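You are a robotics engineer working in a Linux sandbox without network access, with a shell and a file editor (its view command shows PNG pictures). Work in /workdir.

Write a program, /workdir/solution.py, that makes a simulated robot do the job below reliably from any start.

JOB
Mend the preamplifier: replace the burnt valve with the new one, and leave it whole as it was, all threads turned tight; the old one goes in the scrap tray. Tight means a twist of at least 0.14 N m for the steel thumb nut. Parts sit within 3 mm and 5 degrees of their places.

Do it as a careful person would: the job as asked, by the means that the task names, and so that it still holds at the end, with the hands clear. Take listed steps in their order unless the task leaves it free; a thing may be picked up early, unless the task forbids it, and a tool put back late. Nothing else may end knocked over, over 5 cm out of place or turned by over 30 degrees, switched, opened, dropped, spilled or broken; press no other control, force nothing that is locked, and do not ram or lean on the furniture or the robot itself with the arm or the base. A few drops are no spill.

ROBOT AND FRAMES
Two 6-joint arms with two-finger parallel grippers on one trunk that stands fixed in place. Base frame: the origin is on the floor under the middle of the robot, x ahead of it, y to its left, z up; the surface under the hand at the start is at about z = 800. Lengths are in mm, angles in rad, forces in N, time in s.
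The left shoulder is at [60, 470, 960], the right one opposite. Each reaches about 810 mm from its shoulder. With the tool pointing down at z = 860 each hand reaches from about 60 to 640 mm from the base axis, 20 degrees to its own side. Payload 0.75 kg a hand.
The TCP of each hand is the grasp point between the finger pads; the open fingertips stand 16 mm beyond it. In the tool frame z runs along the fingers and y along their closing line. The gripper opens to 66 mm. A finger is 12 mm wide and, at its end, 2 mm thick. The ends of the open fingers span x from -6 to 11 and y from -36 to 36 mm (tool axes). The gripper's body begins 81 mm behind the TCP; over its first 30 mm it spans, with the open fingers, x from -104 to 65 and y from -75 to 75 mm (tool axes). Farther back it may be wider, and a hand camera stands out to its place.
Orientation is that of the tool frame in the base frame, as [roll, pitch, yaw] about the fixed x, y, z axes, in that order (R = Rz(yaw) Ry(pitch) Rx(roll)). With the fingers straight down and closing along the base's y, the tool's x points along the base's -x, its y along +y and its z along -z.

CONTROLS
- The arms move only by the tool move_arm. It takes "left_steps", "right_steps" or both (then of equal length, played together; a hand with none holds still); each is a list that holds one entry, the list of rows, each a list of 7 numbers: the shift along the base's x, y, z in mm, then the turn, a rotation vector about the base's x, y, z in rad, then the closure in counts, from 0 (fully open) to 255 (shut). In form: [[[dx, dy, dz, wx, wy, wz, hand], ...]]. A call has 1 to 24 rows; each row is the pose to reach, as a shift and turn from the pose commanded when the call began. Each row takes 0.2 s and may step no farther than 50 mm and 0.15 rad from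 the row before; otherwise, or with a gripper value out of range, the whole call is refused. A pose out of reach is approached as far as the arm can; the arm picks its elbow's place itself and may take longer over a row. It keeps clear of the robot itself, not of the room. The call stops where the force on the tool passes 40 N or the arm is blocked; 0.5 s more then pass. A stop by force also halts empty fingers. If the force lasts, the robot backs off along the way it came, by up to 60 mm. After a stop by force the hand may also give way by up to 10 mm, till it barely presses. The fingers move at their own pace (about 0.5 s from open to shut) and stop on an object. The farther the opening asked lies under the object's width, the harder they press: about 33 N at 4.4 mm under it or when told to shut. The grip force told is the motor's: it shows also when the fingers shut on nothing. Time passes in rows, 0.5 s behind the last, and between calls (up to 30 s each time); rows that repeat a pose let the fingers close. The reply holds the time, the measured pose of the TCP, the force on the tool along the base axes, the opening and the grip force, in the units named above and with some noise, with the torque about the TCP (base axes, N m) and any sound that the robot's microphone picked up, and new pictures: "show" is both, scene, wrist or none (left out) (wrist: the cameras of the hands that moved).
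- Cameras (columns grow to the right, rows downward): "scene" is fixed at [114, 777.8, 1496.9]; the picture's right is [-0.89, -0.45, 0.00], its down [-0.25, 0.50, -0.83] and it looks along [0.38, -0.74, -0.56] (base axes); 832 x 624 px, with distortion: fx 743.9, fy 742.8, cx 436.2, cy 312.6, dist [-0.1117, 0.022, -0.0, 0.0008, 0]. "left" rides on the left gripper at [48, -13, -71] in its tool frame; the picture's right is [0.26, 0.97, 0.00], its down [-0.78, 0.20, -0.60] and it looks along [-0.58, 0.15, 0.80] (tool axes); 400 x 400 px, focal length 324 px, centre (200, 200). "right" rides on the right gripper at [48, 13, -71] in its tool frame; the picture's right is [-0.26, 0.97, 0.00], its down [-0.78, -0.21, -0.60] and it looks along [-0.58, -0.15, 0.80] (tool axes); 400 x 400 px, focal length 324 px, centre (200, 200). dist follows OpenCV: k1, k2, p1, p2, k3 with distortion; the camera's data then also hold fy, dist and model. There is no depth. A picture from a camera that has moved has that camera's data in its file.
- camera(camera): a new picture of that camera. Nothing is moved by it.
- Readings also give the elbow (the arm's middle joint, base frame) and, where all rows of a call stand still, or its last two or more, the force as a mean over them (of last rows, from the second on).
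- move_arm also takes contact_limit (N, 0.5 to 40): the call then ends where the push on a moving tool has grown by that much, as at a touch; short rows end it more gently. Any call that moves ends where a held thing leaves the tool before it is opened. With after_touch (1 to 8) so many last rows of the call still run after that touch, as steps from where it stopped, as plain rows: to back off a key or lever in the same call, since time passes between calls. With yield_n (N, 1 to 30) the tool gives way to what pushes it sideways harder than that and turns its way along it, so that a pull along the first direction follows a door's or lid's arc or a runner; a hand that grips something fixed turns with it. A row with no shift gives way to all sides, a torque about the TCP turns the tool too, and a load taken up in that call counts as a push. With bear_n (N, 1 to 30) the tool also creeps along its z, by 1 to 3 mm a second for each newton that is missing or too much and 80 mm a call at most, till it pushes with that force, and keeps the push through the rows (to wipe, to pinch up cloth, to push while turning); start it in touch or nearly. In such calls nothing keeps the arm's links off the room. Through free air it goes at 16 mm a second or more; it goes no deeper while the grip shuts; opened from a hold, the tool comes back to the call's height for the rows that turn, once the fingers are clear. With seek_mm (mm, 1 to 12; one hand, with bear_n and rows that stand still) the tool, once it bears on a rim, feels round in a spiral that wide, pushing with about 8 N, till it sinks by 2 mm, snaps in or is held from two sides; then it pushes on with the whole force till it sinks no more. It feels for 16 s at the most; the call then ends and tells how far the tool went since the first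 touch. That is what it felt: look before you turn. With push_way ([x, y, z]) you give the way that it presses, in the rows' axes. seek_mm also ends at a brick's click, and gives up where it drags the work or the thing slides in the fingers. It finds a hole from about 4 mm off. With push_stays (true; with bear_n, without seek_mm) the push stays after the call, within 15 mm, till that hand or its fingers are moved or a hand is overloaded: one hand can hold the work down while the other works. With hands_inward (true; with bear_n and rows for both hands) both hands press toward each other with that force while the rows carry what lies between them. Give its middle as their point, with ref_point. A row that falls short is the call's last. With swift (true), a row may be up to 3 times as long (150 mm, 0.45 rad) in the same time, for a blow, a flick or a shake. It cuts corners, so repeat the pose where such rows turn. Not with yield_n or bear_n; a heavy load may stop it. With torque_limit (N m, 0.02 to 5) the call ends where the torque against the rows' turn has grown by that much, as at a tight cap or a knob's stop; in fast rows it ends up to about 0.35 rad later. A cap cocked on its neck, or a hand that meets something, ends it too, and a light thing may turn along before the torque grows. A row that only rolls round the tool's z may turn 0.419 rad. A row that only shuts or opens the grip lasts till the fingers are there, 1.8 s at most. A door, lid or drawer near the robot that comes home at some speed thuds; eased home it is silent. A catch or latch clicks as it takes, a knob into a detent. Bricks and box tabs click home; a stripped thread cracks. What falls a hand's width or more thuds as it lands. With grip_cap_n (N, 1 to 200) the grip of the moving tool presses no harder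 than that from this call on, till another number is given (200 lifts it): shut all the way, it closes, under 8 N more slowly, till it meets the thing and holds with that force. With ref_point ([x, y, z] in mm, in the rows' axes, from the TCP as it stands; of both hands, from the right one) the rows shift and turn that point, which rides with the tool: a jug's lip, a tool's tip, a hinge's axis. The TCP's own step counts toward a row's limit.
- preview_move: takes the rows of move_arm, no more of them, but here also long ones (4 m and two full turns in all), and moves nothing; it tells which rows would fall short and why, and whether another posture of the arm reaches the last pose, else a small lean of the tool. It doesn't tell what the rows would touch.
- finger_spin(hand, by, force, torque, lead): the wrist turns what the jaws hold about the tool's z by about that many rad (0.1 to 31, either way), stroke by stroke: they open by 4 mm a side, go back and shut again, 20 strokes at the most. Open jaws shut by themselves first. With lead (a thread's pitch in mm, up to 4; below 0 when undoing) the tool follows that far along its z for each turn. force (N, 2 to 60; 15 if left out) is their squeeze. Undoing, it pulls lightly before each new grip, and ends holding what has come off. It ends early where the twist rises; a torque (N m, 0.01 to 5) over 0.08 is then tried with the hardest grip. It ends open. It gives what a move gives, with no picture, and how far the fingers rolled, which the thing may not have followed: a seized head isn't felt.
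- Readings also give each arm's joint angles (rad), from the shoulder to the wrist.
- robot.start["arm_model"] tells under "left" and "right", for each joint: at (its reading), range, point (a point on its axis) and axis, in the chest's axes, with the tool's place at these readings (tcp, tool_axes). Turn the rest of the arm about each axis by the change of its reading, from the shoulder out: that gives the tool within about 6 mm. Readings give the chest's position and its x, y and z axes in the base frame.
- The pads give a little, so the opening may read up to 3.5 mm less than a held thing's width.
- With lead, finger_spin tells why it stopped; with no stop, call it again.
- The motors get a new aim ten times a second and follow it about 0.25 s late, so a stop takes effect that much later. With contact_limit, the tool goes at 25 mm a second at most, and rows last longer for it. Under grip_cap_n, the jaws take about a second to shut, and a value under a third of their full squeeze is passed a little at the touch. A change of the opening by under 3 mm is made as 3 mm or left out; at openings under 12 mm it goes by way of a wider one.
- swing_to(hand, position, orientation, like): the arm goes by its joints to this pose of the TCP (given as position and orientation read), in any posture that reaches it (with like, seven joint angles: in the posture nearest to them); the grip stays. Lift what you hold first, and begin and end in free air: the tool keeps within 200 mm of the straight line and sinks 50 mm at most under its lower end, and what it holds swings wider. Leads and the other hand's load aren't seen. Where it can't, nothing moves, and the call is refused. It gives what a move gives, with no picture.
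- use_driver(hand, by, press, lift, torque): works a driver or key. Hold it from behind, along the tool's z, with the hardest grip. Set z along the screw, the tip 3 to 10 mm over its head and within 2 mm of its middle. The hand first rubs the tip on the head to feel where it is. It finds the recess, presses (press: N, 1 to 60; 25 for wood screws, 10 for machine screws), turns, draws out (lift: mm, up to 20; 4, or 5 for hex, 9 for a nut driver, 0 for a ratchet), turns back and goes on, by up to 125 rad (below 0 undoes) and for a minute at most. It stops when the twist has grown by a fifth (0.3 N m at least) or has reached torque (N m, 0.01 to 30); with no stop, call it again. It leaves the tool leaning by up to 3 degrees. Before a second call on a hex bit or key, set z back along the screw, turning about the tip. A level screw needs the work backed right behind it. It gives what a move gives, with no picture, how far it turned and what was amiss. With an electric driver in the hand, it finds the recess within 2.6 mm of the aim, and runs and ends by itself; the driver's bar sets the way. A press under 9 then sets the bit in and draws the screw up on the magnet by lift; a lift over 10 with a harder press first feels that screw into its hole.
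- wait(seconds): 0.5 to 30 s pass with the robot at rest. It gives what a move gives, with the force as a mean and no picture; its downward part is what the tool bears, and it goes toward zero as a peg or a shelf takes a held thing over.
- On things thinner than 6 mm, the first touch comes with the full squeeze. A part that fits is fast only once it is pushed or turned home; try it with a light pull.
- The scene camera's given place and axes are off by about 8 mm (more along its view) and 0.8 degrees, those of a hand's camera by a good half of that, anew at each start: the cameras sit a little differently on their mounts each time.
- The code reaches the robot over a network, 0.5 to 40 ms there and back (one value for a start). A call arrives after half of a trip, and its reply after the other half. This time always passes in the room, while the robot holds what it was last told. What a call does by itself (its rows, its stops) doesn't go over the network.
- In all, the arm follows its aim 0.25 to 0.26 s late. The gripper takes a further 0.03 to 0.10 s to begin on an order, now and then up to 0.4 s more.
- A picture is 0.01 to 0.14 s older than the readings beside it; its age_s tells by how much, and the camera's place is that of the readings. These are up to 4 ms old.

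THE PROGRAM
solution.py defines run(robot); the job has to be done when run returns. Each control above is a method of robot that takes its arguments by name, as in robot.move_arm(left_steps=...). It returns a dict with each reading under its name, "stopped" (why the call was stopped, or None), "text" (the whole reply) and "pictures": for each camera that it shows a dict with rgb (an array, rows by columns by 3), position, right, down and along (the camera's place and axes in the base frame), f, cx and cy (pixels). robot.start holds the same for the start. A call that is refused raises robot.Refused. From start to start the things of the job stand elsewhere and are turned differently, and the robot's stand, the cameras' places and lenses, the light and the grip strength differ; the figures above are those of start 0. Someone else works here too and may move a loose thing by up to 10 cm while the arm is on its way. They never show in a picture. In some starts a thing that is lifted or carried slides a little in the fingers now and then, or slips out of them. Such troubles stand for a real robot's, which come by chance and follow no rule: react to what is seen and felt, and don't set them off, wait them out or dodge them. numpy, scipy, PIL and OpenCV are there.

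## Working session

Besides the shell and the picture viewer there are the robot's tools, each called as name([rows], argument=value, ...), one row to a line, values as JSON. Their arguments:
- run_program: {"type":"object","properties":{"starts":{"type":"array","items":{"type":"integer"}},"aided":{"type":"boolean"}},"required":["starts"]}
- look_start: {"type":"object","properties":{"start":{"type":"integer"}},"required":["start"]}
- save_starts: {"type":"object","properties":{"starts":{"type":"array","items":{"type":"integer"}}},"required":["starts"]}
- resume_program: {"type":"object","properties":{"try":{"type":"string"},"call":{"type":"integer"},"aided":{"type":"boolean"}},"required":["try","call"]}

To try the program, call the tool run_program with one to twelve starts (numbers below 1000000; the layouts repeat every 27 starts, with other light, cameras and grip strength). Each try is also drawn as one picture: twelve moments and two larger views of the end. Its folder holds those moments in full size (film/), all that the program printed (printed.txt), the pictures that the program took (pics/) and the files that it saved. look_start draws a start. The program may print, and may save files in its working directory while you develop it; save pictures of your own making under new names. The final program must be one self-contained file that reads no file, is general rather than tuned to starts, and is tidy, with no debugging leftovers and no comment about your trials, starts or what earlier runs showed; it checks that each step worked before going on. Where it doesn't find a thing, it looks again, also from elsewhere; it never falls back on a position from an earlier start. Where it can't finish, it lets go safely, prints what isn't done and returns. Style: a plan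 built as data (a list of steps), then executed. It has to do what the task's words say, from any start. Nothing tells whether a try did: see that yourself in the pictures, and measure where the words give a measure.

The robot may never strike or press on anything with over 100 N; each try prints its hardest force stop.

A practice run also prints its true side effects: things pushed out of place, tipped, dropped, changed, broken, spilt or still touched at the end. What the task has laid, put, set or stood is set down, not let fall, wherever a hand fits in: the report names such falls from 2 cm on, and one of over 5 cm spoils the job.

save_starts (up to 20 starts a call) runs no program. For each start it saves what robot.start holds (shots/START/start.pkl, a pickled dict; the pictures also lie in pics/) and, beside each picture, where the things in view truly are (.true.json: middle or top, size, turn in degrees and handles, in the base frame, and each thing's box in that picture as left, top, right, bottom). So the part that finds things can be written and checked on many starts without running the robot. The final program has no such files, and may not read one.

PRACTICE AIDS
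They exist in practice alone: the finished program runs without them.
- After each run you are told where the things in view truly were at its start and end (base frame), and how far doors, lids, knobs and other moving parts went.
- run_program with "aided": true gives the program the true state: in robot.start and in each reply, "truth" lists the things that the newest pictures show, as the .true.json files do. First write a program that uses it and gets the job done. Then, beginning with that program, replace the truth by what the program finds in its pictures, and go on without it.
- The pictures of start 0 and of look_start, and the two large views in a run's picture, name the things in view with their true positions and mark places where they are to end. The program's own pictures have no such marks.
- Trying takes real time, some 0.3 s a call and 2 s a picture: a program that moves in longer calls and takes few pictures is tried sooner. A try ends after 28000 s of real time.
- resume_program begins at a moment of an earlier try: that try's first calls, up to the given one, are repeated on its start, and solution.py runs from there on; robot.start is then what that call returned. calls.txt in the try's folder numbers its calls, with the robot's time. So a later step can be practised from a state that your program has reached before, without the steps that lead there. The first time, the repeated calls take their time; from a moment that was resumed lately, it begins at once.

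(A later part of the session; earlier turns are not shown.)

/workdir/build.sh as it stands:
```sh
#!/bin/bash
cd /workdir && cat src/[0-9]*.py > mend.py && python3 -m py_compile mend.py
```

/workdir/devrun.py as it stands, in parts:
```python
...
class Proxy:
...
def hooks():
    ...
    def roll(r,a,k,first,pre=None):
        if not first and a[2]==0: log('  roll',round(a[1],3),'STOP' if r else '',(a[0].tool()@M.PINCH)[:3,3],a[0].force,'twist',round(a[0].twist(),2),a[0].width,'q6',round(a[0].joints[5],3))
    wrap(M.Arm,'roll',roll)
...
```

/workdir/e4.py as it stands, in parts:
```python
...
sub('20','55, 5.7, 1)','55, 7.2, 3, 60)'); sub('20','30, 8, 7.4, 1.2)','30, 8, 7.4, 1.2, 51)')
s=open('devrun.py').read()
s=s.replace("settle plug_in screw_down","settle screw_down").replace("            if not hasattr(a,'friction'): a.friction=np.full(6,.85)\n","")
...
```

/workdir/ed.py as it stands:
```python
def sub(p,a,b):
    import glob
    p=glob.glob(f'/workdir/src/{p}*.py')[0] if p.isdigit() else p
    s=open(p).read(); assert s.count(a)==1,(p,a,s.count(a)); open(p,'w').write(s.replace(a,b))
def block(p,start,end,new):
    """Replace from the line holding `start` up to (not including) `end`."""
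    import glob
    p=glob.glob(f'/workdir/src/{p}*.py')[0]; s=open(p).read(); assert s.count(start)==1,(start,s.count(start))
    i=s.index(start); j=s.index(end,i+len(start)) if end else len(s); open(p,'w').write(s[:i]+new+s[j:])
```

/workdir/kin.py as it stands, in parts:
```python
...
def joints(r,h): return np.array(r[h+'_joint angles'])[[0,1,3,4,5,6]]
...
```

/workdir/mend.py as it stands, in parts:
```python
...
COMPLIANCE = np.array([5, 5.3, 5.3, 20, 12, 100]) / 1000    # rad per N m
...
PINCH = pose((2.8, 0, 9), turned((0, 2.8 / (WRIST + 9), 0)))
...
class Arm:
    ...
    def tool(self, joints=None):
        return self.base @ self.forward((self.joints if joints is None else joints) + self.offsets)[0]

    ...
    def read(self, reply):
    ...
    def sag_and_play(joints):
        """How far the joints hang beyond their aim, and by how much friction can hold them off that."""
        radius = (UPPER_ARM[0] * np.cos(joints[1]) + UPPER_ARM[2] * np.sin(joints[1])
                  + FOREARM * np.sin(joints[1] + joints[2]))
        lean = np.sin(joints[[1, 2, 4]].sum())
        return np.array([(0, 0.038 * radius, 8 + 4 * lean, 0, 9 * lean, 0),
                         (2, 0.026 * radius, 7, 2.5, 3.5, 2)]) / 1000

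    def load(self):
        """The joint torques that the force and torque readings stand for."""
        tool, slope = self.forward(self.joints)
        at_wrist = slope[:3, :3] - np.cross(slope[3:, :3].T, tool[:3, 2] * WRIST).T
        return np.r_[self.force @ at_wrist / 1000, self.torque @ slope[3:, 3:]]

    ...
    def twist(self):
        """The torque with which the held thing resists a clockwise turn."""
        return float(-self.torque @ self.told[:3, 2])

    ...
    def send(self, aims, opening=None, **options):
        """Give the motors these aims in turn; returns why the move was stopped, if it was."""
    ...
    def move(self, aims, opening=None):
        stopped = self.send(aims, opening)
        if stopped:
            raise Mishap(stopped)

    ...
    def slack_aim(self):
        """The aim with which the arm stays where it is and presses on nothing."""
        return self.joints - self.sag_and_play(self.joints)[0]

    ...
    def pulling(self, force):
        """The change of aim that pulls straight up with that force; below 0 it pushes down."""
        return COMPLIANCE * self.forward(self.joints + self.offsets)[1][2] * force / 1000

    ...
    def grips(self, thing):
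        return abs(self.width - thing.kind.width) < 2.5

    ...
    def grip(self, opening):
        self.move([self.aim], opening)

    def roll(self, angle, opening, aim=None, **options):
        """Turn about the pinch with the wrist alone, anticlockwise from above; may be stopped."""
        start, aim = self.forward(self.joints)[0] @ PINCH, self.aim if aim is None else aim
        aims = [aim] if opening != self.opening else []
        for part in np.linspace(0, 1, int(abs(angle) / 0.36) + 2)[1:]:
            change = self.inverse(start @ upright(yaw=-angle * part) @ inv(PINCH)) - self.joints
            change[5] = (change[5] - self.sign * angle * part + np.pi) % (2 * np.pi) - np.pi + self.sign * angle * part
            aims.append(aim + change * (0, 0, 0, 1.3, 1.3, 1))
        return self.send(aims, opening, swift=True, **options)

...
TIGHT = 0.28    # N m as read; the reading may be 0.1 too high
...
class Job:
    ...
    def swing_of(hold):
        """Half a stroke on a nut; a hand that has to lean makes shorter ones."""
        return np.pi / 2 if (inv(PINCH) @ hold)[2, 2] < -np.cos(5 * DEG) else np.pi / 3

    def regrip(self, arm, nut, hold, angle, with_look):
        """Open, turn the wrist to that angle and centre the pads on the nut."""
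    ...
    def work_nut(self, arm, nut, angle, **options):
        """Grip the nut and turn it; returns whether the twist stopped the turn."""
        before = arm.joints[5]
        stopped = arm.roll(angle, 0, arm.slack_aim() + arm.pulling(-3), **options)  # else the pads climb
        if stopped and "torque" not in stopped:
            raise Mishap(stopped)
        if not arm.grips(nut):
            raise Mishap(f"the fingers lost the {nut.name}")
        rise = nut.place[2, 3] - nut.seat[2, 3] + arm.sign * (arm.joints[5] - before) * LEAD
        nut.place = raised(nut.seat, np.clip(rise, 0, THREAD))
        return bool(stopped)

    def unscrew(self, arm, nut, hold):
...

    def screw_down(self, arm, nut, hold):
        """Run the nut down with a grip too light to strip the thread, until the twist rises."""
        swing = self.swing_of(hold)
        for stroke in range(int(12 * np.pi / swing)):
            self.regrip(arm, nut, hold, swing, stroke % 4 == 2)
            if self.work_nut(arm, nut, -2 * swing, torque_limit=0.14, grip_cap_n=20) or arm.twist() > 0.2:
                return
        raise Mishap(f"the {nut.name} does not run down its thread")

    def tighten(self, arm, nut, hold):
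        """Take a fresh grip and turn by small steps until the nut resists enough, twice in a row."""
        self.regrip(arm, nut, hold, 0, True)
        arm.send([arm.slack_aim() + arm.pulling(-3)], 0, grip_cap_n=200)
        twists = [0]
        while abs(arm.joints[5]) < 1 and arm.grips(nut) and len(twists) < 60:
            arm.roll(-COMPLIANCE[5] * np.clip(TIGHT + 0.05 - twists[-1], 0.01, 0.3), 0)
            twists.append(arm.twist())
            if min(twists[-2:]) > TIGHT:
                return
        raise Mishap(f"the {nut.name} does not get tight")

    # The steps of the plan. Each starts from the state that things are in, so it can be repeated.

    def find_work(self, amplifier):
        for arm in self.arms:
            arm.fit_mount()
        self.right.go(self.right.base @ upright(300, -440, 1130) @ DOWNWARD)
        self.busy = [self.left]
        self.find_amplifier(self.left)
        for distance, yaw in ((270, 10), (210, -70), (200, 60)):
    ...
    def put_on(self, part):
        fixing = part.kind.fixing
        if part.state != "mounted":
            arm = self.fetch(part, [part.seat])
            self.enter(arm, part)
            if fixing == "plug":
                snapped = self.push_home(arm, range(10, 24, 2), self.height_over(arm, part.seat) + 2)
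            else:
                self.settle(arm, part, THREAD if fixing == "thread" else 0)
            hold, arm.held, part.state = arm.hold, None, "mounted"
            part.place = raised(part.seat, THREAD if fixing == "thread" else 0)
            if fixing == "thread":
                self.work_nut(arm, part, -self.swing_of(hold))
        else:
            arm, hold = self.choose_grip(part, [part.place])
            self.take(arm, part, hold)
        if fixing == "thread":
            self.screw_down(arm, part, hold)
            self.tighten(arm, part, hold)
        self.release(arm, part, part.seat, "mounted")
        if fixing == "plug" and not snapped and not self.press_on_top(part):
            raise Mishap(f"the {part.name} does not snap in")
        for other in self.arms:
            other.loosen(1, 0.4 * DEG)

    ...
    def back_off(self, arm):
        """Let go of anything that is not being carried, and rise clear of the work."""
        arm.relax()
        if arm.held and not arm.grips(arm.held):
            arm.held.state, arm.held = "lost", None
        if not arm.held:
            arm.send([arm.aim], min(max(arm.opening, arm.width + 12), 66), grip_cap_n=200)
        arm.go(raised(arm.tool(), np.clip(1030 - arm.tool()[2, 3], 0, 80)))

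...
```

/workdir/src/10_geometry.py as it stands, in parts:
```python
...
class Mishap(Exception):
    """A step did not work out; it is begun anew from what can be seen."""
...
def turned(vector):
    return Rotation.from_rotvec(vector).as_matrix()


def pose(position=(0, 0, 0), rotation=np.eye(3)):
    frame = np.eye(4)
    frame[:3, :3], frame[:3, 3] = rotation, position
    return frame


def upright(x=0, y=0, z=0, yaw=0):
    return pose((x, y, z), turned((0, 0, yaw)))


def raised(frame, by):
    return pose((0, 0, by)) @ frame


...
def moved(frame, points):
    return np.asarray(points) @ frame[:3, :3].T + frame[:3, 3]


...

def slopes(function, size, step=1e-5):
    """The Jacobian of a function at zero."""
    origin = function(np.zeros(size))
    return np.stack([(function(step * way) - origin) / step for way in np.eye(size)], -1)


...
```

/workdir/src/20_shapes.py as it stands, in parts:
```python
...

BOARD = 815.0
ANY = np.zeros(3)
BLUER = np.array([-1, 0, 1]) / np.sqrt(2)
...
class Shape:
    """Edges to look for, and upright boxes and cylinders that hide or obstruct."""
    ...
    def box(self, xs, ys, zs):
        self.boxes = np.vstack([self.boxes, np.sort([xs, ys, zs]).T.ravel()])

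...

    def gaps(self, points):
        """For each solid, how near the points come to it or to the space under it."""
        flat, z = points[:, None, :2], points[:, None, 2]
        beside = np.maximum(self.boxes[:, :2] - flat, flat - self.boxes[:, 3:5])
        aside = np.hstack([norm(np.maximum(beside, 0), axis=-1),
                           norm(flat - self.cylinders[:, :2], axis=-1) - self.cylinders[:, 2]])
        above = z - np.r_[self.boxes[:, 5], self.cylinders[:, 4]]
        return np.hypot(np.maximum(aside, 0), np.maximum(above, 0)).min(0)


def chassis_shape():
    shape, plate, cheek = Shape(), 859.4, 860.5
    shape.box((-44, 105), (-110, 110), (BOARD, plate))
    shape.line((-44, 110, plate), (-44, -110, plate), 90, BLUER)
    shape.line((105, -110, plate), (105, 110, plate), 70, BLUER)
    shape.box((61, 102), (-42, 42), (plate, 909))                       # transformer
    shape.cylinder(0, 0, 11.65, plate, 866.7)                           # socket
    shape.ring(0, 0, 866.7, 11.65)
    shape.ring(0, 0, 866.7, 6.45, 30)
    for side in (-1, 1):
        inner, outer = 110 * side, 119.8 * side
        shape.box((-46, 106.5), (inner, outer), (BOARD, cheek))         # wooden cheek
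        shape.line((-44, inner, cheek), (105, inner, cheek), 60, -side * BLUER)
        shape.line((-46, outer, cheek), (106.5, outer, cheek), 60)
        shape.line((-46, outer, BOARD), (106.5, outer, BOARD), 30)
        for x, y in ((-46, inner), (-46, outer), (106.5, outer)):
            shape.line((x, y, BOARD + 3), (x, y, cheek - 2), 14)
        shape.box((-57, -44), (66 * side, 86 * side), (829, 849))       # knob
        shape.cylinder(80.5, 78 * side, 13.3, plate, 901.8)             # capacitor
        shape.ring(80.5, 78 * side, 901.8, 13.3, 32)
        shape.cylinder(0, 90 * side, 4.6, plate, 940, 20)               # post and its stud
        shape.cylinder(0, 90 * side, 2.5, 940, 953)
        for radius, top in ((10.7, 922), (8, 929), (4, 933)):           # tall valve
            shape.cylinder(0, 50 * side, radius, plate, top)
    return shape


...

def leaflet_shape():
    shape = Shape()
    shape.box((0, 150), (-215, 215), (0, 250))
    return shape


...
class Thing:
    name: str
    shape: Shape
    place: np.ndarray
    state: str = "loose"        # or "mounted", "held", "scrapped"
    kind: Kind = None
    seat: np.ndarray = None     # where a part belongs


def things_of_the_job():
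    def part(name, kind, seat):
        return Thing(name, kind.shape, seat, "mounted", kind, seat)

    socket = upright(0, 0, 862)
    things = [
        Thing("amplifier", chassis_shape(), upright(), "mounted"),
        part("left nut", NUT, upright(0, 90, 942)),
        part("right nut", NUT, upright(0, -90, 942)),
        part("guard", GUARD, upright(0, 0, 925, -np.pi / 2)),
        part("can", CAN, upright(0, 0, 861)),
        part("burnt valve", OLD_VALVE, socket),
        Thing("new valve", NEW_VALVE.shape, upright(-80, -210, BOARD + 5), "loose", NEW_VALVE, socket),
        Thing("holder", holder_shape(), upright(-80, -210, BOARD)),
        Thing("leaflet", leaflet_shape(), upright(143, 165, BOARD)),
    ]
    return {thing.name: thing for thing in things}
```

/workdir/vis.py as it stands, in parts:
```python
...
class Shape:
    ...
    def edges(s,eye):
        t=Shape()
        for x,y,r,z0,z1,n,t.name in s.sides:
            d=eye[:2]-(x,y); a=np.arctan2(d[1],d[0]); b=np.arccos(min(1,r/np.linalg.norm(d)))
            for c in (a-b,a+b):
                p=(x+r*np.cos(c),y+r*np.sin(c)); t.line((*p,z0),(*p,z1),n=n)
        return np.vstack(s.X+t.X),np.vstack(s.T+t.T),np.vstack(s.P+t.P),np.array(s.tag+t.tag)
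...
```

```bash
cd /workdir && cat > t73.py <<'E'
import pickle,sys,numpy as np
from mend import *
np.set_printoptions(precision=1,suppress=True,linewidth=200)
run,a,b=sys.argv[1],int(sys.argv[2]),int(sys.argv[3])
f=open(f'runs/{run}/send.pkl','rb'); R=[]
while True:
    try: R.append(pickle.load(f))
    except EOFError: break
import glob
job=pickle.load(open(max(glob.glob(f'runs/{run}/state_*.pkl'),key=lambda s:(lambda n:n if n<=a else -1)(pickle.load(open(s,'rb'))[0])),'rb'))[2]
for r in R:
    if a<=r['n']<=b:
        arm=job.left if r['side']=='left' else job.right
        print(r['n'],'daim',(r['aims'][-1]-r['aim0'])*1000,'dq',(r['q']-r['q0'])*1000,'off',(r['aim']-r['q']+arm.sag_and_play(r['q'])[0])*1000,'pinch',(arm.tool(r['q'])@PINCH)[:3,3],r['width'])
E
python3 t73.py 037_start13 667 679
```

```text
667 daim [    0.    -22.5    -3.     14.6    -0.2 -1046.9] dq [   -4.4     0.6     1.8    20.6     5.9 -1039.3] off [ 3.3  9.   3.  -3.7  3.2 -8. ] pinch [  0.2 -88.7 959.2] 20.0
668 daim [   0.     0.     0.   -29.7    0.8 2039.9] dq [   3.1    4.3   -1.6  -34.8    7.  2024.7] off [ 0.3  4.7  4.5  1.3 -2.9  6.7] pinch [ -0.2 -87.2 957. ] 31.0
669 daim [ -0.3  -4.7 -18.1  13.3   2.9  -6.7] dq [ 0.4  0.6 -8.7 10.6  5.4  0.6] off [-0.2 -0.5 -6.2  3.5 -3.7 -0.3] pinch [ -1.7 -89.2 959.3] 31.0
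670 daim [  0.2 -22.3   6.2  -3.5  -5.4   0.3] dq [ 0.1 -1.4 -5.6 -0.4 -5.7 -1.3] off [  0.1 -21.2   4.8   0.2  -3.2   1.1] pinch [ -0.1 -90.6 962. ] 31.0
671 daim [   -0.1    30.5     0.3    30.2     4.7 -2094.7] dq [   -2.3     1.8     3.4    28.1     1.2 -2083.2] off [ 2.1  7.6  2.5  2.1 -0.1 -9.6] pinch [ -0.3 -90.  959.9] 20.8
672 daim [   0.     0.     0.   -30.3   -0.1 2098.9] dq [   3.1    6.4   -6.9  -28.2    9.8 2082.9] off [-1.   2.4  7.7 -0.4 -8.2  6. ] pinch [ -1.7 -89.7 958.1] 30.8
673 daim [  1.   -2.4 -17.7   0.4   8.2  -6. ] dq [  0.5   2.9 -12.1  -0.3   1.1   1.5] off [-0.4 -3.2  1.5  0.5 -0.6 -1.3] pinch [ -0.6 -91.1 960.3] 30.8
674 daim [-6.8  3.2 -1.5  9.3  0.6  1.3] dq [ 0.1  0.2 -5.5  1.9  5.2 -1.3] off [-6.5  0.4  4.6  7.1 -4.4  1.1] pinch [ -1.  -91.3 961.9] 30.8
675 daim [-1.2 -0.4  2.9  1.9  4.4 -1.1] dq [-0.4  0.  -3.2  3.6  6.9  0.1] off [-6.3  0.3  9.5  4.9 -6.2 -0.4] pinch [ -2.  -91.  962.7] 30.8
676 daim [-0.3 -0.3  2.6 -4.9 -4.6  0.4] dq [-1.8  0.5 -0.3  0.  -0.5 -0.9] off [-4.5  0.  11.6  0.2 -9.6  0.6] pinch [ -1.2 -90.4 962.5] 30.8
677 daim [ 4.5 -0.   0.6 -0.2 -0.6 -0.6] dq [-0.  -0.4  2.3  0.5 -3.4 -0. ] off [ 0.2  0.7  9.6 -0.3 -6.5  0.3] pinch [ -1.  -90.7 962.1] 30.8
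678 daim [-0.2 14.8 -9.6  0.3  6.5 -0.3] dq [ -0.1  -1.   31.2  -0.6 -20.2   0. ] off [  0.1  15.6 -28.6   0.4  18.3   0.2] pinch [ -1.6 -89.9 953.2] 30.8
679 daim [ -0.1 -15.6  28.6  -0.4 -18.3  -0.2] dq [-0.  -0.5  1.9 -0.  -1.  -0. ] off [ 0.1  0.4 -1.4 -0.2  0.7 -0.2] pinch [ -1.6 -89.8 952.9] 30.8
```

```bash
cd /workdir && python3 - <<'E'
from ed import *
block('50','    def screw_down(','    # The steps of the plan','''    def screw_down(self, arm, nut, hold):
        """Run the nut down stroke by stroke, slowly near its seat, and tighten it where it resists."""
        swing = self.swing_of(hold)
        for stroke in range(int(12 * np.pi / swing)):
            self.regrip(arm, nut, hold, swing, stroke % 4 == 2)
            if nut.place[2, 3] > nut.seat[2, 3] + 1:
                resists = self.work_nut(arm, nut, -2 * swing, torque_limit=0.14)
            else:
                resists = any(self.work_nut(arm, nut, -swing, pace=0.08, torque_limit=0.14) for _ in range(2))
            if resists and self.tighten(arm, nut, hold):
                return
        raise Mishap(f"the {nut.name} does not run down its thread")

    def tighten(self, arm, nut, hold):
        """Take a fresh grip and turn by small steps; True once the nut resists enough, twice in a row."""
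        self.regrip(arm, nut, hold, 0, True)
        arm.move([arm.slack_aim() + arm.pulling(-3)], 0)
        twists = [0]
        while abs(arm.joints[5]) < 0.7 and arm.grips(nut) and len(twists) < 60:
            arm.roll(-COMPLIANCE[5] * np.clip(TIGHT + 0.06 - twists[-1], 0.02, 0.3), 0)
            twists.append(arm.twist())
            if min(twists[-2:]) > TIGHT:
                return True
        return False

''')
sub('50','''        return bool(stopped)
''','''        return bool(stopped) or arm.twist() > 0.2
''')
sub('50','''"""Grip the nut and turn it; returns whether the twist stopped the turn."""''','''"""Grip the nut and turn it; returns whether it resists being screwed on."""''')
sub('50','''            self.screw_down(arm, part, hold)
            self.tighten(arm, part, hold)
''','''            self.screw_down(arm, part, hold)
''')
sub('50','''arm.send([arm.aim], min(max(arm.opening, arm.width + 12), 66), grip_cap_n=200)''','''arm.grip(min(max(arm.opening, arm.width + 12), 66))''')
sub('40','def roll(self, angle, opening, aim=None, **options):','def roll(self, angle, opening, aim=None, pace=0.36, **options):')
sub('40','int(abs(angle) / 0.36) + 2','int(abs(angle) / pace) + 2')
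sub('devrun.py',"r else '',(a[0].tool()@M.PINCH)","r else '',k.get('pace',''),(a[0].tool()@M.PINCH)")
E
./build.sh; ls shots | head -50 | tr '\n' ' '; python3 -c "
import cv2,numpy as np,glob
fs=[sorted(glob.glob(f'shots/{s}/pics/*scene.png'))[0] for s in (1,5,8,13,18,24)]
a=[cv2.resize(cv2.imread(f),(520,390),interpolation=cv2.INTER_AREA) for f in fs]
cv2.imwrite('v/a.png',np.vstack([np.hstack(a[:3]),np.hstack(a[3:])]))"
```

```text
0 1 10 11 12 13 14 15 16 17 18 19 2 20 21 22 23 24 25 26 3 4 5 6 7 8 9 
```

View /workdir/v/a.png

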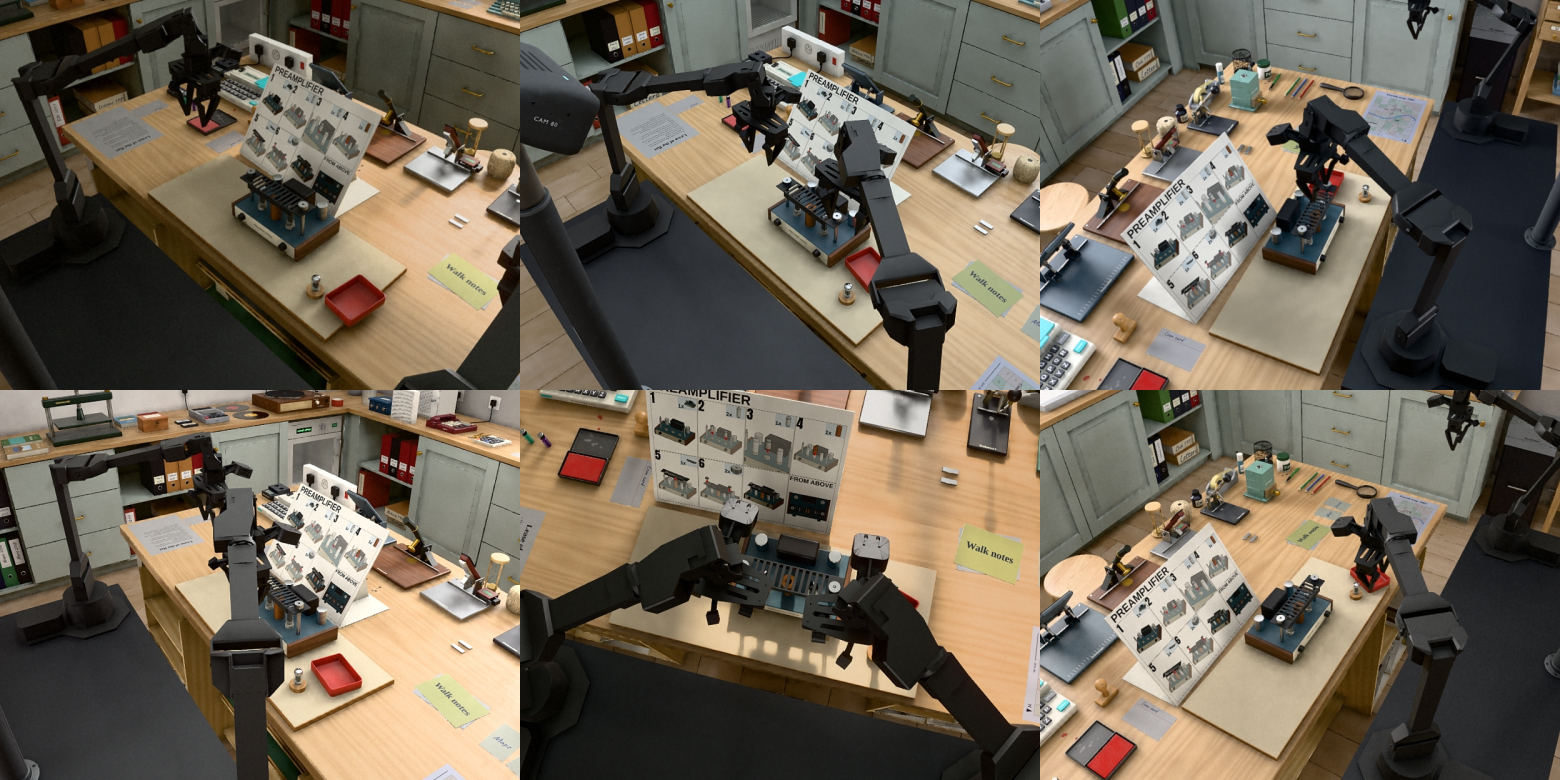

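```bash
cd /workdir && python3 - <<'E'
import pickle,glob
f=sorted(glob.glob('runs/037_start18/ov/*.slide'))[-1]
d=pickle.load(open(f,'rb'))
for t in d['truth']: print(t)
E
cat cal.py | head -40; grep -n "tilt\|lying\|upside" runs/029_start19/printed.txt | head; ls runs/029_start19 runs/037_start24
```

```text
{'name': 'valve guard', 'centre': [416.0, 260.0, 823.0], 'size': [210.0, 52.0, 17.0], 'yaw': -91.0, 'tilt': 0, 'foot_top_z': [815.0, 832.0]}
{'name': 'tall valve', 'centre': [392.0, 65.0, 898.0], 'size': [22.0, 22.0, 71.0], 'yaw': -91.0, 'tilt': 0, 'foot_top_z': [862.0, 933.0]}
{'name': 'tall valve', 'centre': [391.0, -35.0, 898.0], 'size': [22.0, 22.0, 71.0], 'yaw': -91.0, 'tilt': 0, 'foot_top_z': [862.0, 933.0]}
{'name': 'new valve', 'centre': [391.0, 15.0, 889.0], 'size': [20.0, 20.0, 53.0], 'yaw': 105.0, 'tilt': 0, 'foot_top_z': [862.0, 915.0]}
{'name': 'screening can', 'centre': [392.0, 12.0, 962.0], 'size': [28.0, 28.0, 60.0], 'yaw': -94.0, 'tilt': 4, 'foot_top_z': [931.0, 993.0]}
{'name': 'steel thumb nut', 'centre': [291.0, 203.0, 822.0], 'size': [22.0, 22.0, 14.0], 'yaw': 142.0, 'tilt': 0, 'foot_top_z': [815.0, 829.0]}
{'name': 'steel thumb nut', 'centre': [288.0, 26.0, 822.0], 'size': [22.0, 22.0, 14.0], 'yaw': 111.0, 'tilt': 0, 'foot_top_z': [815.0, 829.0]}
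{'name': 'burnt valve', 'centre': [397.0, -200.0, 829.0], 'size': [20.0, 20.0, 53.0], 'yaw': 109.0, 'tilt': 90, 'foot_top_z': [817.0, 841.0]}
{'name': 'preamplifier chassis', 'centre': [416.0, 14.0, 884.0], 'size': [240.0, 165.0, 138.0], 'yaw': -91.0, 'tilt': 0, 'foot_top_z': [815.0, 953.0]}
{'name': 'repair board', 'centre': [380.0, 45.0, 813.0], 'size': [680.0, 290.0, 27.0], 'yaw': -90.0, 'tilt': 0, 'foot_top_z': [800.0, 827.0]}
{'name': 'scrap tray', 'centre': [413.0, -198.0, 828.0], 'size': [110.0, 85.0, 26.0], 'yaw': 71.0, 'tilt': 0, 'foot_top_z': [815.0, 841.0]}
{'name': 'preamplifier leaflet', 'centre': [644.0, 172.0, 933.0], 'size': [420.0, 193.0, 265.0], 'yaw': -89.0, 'tilt': 0, 'foot_top_z': [800.0, 1065.0]}
{'name': 'map sheet', 'centre': [350.0, -680.0, 800.0], 'corners': [[245.0, -531.0, 800.0], [245.0, -828.0, 800.0], [455.0, -828.0, 800.0], [455.0, -531.0, 800.0]], 'top_z': 801.0, 'own_corners': [[455.0, -531.0, 800.0], [245.0, -531.0, 800.0], [245.0, -828.0, 800.0], [455.0, -828.0, 800.0]], 'lies_open': 1.0}
{'name': 'booklet', 'centre': [600.0, -410.0, 803.0], 'size': [148.0, 105.0, 2.0], 'yaw': -97.0, 'tilt': 0, 'foot_top_z': [802.0, 804.0]}
{'name': 'booklet', 'centre': [600.0, -410.0, 801.0], 'size': [148.0, 105.0, 2.0], 'yaw': -86.0, 'tilt': 0, 'foot_top_z': [800.0, 802.0]}
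import mend as M, numpy as np, devrun, pickle
def script(job):
    t=job.things['new valve']; arm=job.left; out=[]
    for yaw,tilt in ((-60,0),(60,0),(-120,0),(120,0),(-20,0),(30,12)):
        hold=M.holding(t.kind,tilt*M.DEG); place=job.best_pose(arm,t,[M.upright(0,0,862,(yaw+d)*M.DEG) for d in (0,10,-10)],hold)
        if place is None: continue
        tool=place@M.inv(hold)
        for rise,op in ((110,66),(70,66),(40,44),(15,32),(3,32)):
            job.travel(arm,M.raised(tool,rise),op)
            if rise==40: arm.trim(M.raised(tool,rise),tolerance=1.2,tries=2)
            v=arm.picture()
            if rise>50:
                sh=M.chassis_shape(); sh.cylinder(0,0,10.3,866,912); arm.sight(v,sh)
            out.append(dict(cam=arm.camera(),pic=devrun.P.last['pictures']['left'],hidden=np.packbits(v.hidden),rise=rise,yaw=yaw))
        arm.go(M.raised(tool,75))
    pickle.dump(out,open('cal.pkl','wb'))
runs/029_start19:
calls.txt
film
film.png
follow.pkl
ov
pics
printed.txt
send.pkl
solution.py
state_0.pkl
state_1.pkl
state_2.pkl
trace.txt

runs/037_start24:
calls.txt
film
film.png
follow.pkl
ov
pics
printed.txt
send.pkl
solution.py
state_0.pkl
state_1.pkl
trace.txt
```

```bash
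cd /workdir && cp -r src src_before_search && python3 - <<'E'
from ed import *
# shapes
sub('20','BOARD = 815.0\n','TABLE, BOARD = 800.0, 815.0\n') if 'BOARD = 815.0' in open('src/20_shapes.py').read() else None
block('20','    def gaps(self, points):','def chassis_shape','''    def gaps(self, points):
        """How near each point is to each solid, or to the space under it."""
        flat, z = points[:, None, :2], points[:, None, 2]
        beside = np.maximum(self.boxes[:, :2] - flat, flat - self.boxes[:, 3:5])
        aside = np.hstack([norm(np.maximum(beside, 0), axis=-1),
                           norm(flat - self.cylinders[:, :2], axis=-1) - self.cylinders[:, 2]])
        above = z - np.r_[self.boxes[:, 5], self.cylinders[:, 4]]
        return np.hypot(np.maximum(aside, 0), np.maximum(above, 0))

    def tops(self, points):
        """The height of the highest box under each point."""
        flat = points[:, None, :2]
        over = ((flat > self.boxes[:, :2] - 4) & (flat < self.boxes[:, 3:5] + 4)).all(-1)
        return np.where(over, self.boxes[:, 5], -np.inf).max(1, initial=-np.inf)


''')
sub('20','''def leaflet_shape():
    shape = Shape()
    shape.box((0, 150), (-215, 215), (0, 250))
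    return shape
''','''def bench_shape():
    shape = Shape()
    shape.box((-155, 135), (-310, 370), (TABLE, BOARD))
    shape.box((-160, 500), (-900, 900), (0, TABLE))
    shape.box((143, 293), (-50, 380), (TABLE, 1065))    # the leaflet on its stand
    return shape
''')
sub('20','''Thing("leaflet", leaflet_shape(), upright(143, 165, BOARD)),''','''Thing("bench", bench_shape(), upright()),''')
sub('20','''    state: str = "loose"        # or "mounted", "held", "scrapped"
    kind: Kind = None
    seat: np.ndarray = None     # where a part belongs
''','''    state: str = "loose"        # or "mounted", "held", "scrapped", "lost", "fallen"
    kind: Kind = None
    seat: np.ndarray = None     # where a part belongs

    def points(self, place=np.eye(4)):
        """Points all over a part, if it were at that place."""
        return moved(place, np.vstack([self.shape.edges[::2, :3], (0, 0, 0)]))

    def middle(self, place):
        return moved(place, (0, 0, self.kind.height / 2))

    def resting(self, x, y, level, yaw=0, lean=0):
        """A part's place with its middle over that point of a level surface."""
        place = upright(x, y, 0, yaw) @ pose(rotation=turned((0, lean, 0))) @ upright(z=-self.kind.height / 2)
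        return raised(place, level - self.points(place)[:, 2].min())

    def flipped(self, place):
        """The place with foot and top changed over."""
        return place @ pose((0, 0, self.kind.height), turned((0, np.pi, 0)))
''')
sub('10','''def slopes(''','''def lean_of(frame):
    return np.arccos(np.clip(frame[2, 2], -1, 1))


def slopes(''')
E
grep -n "BOARD = " src/*.py; grep -n "outline_points" src/50_job.py devrun.py
```

```text
src/20_shapes.py:3:TABLE, BOARD = 800.0, 815.0
src/50_job.py:20:def outline_points(thing):
src/50_job.py:80:            points = np.vstack([points, moved(arm.hold, outline_points(arm.held))])
src/50_job.py:115:            view.hide(arm.mount, moved(arm.hold, outline_points(arm.held)), 8)
src/50_job.py:246:            if self.clearances(moved(place, outline_points(thing)), thing)[:-1].min() > 22:
```

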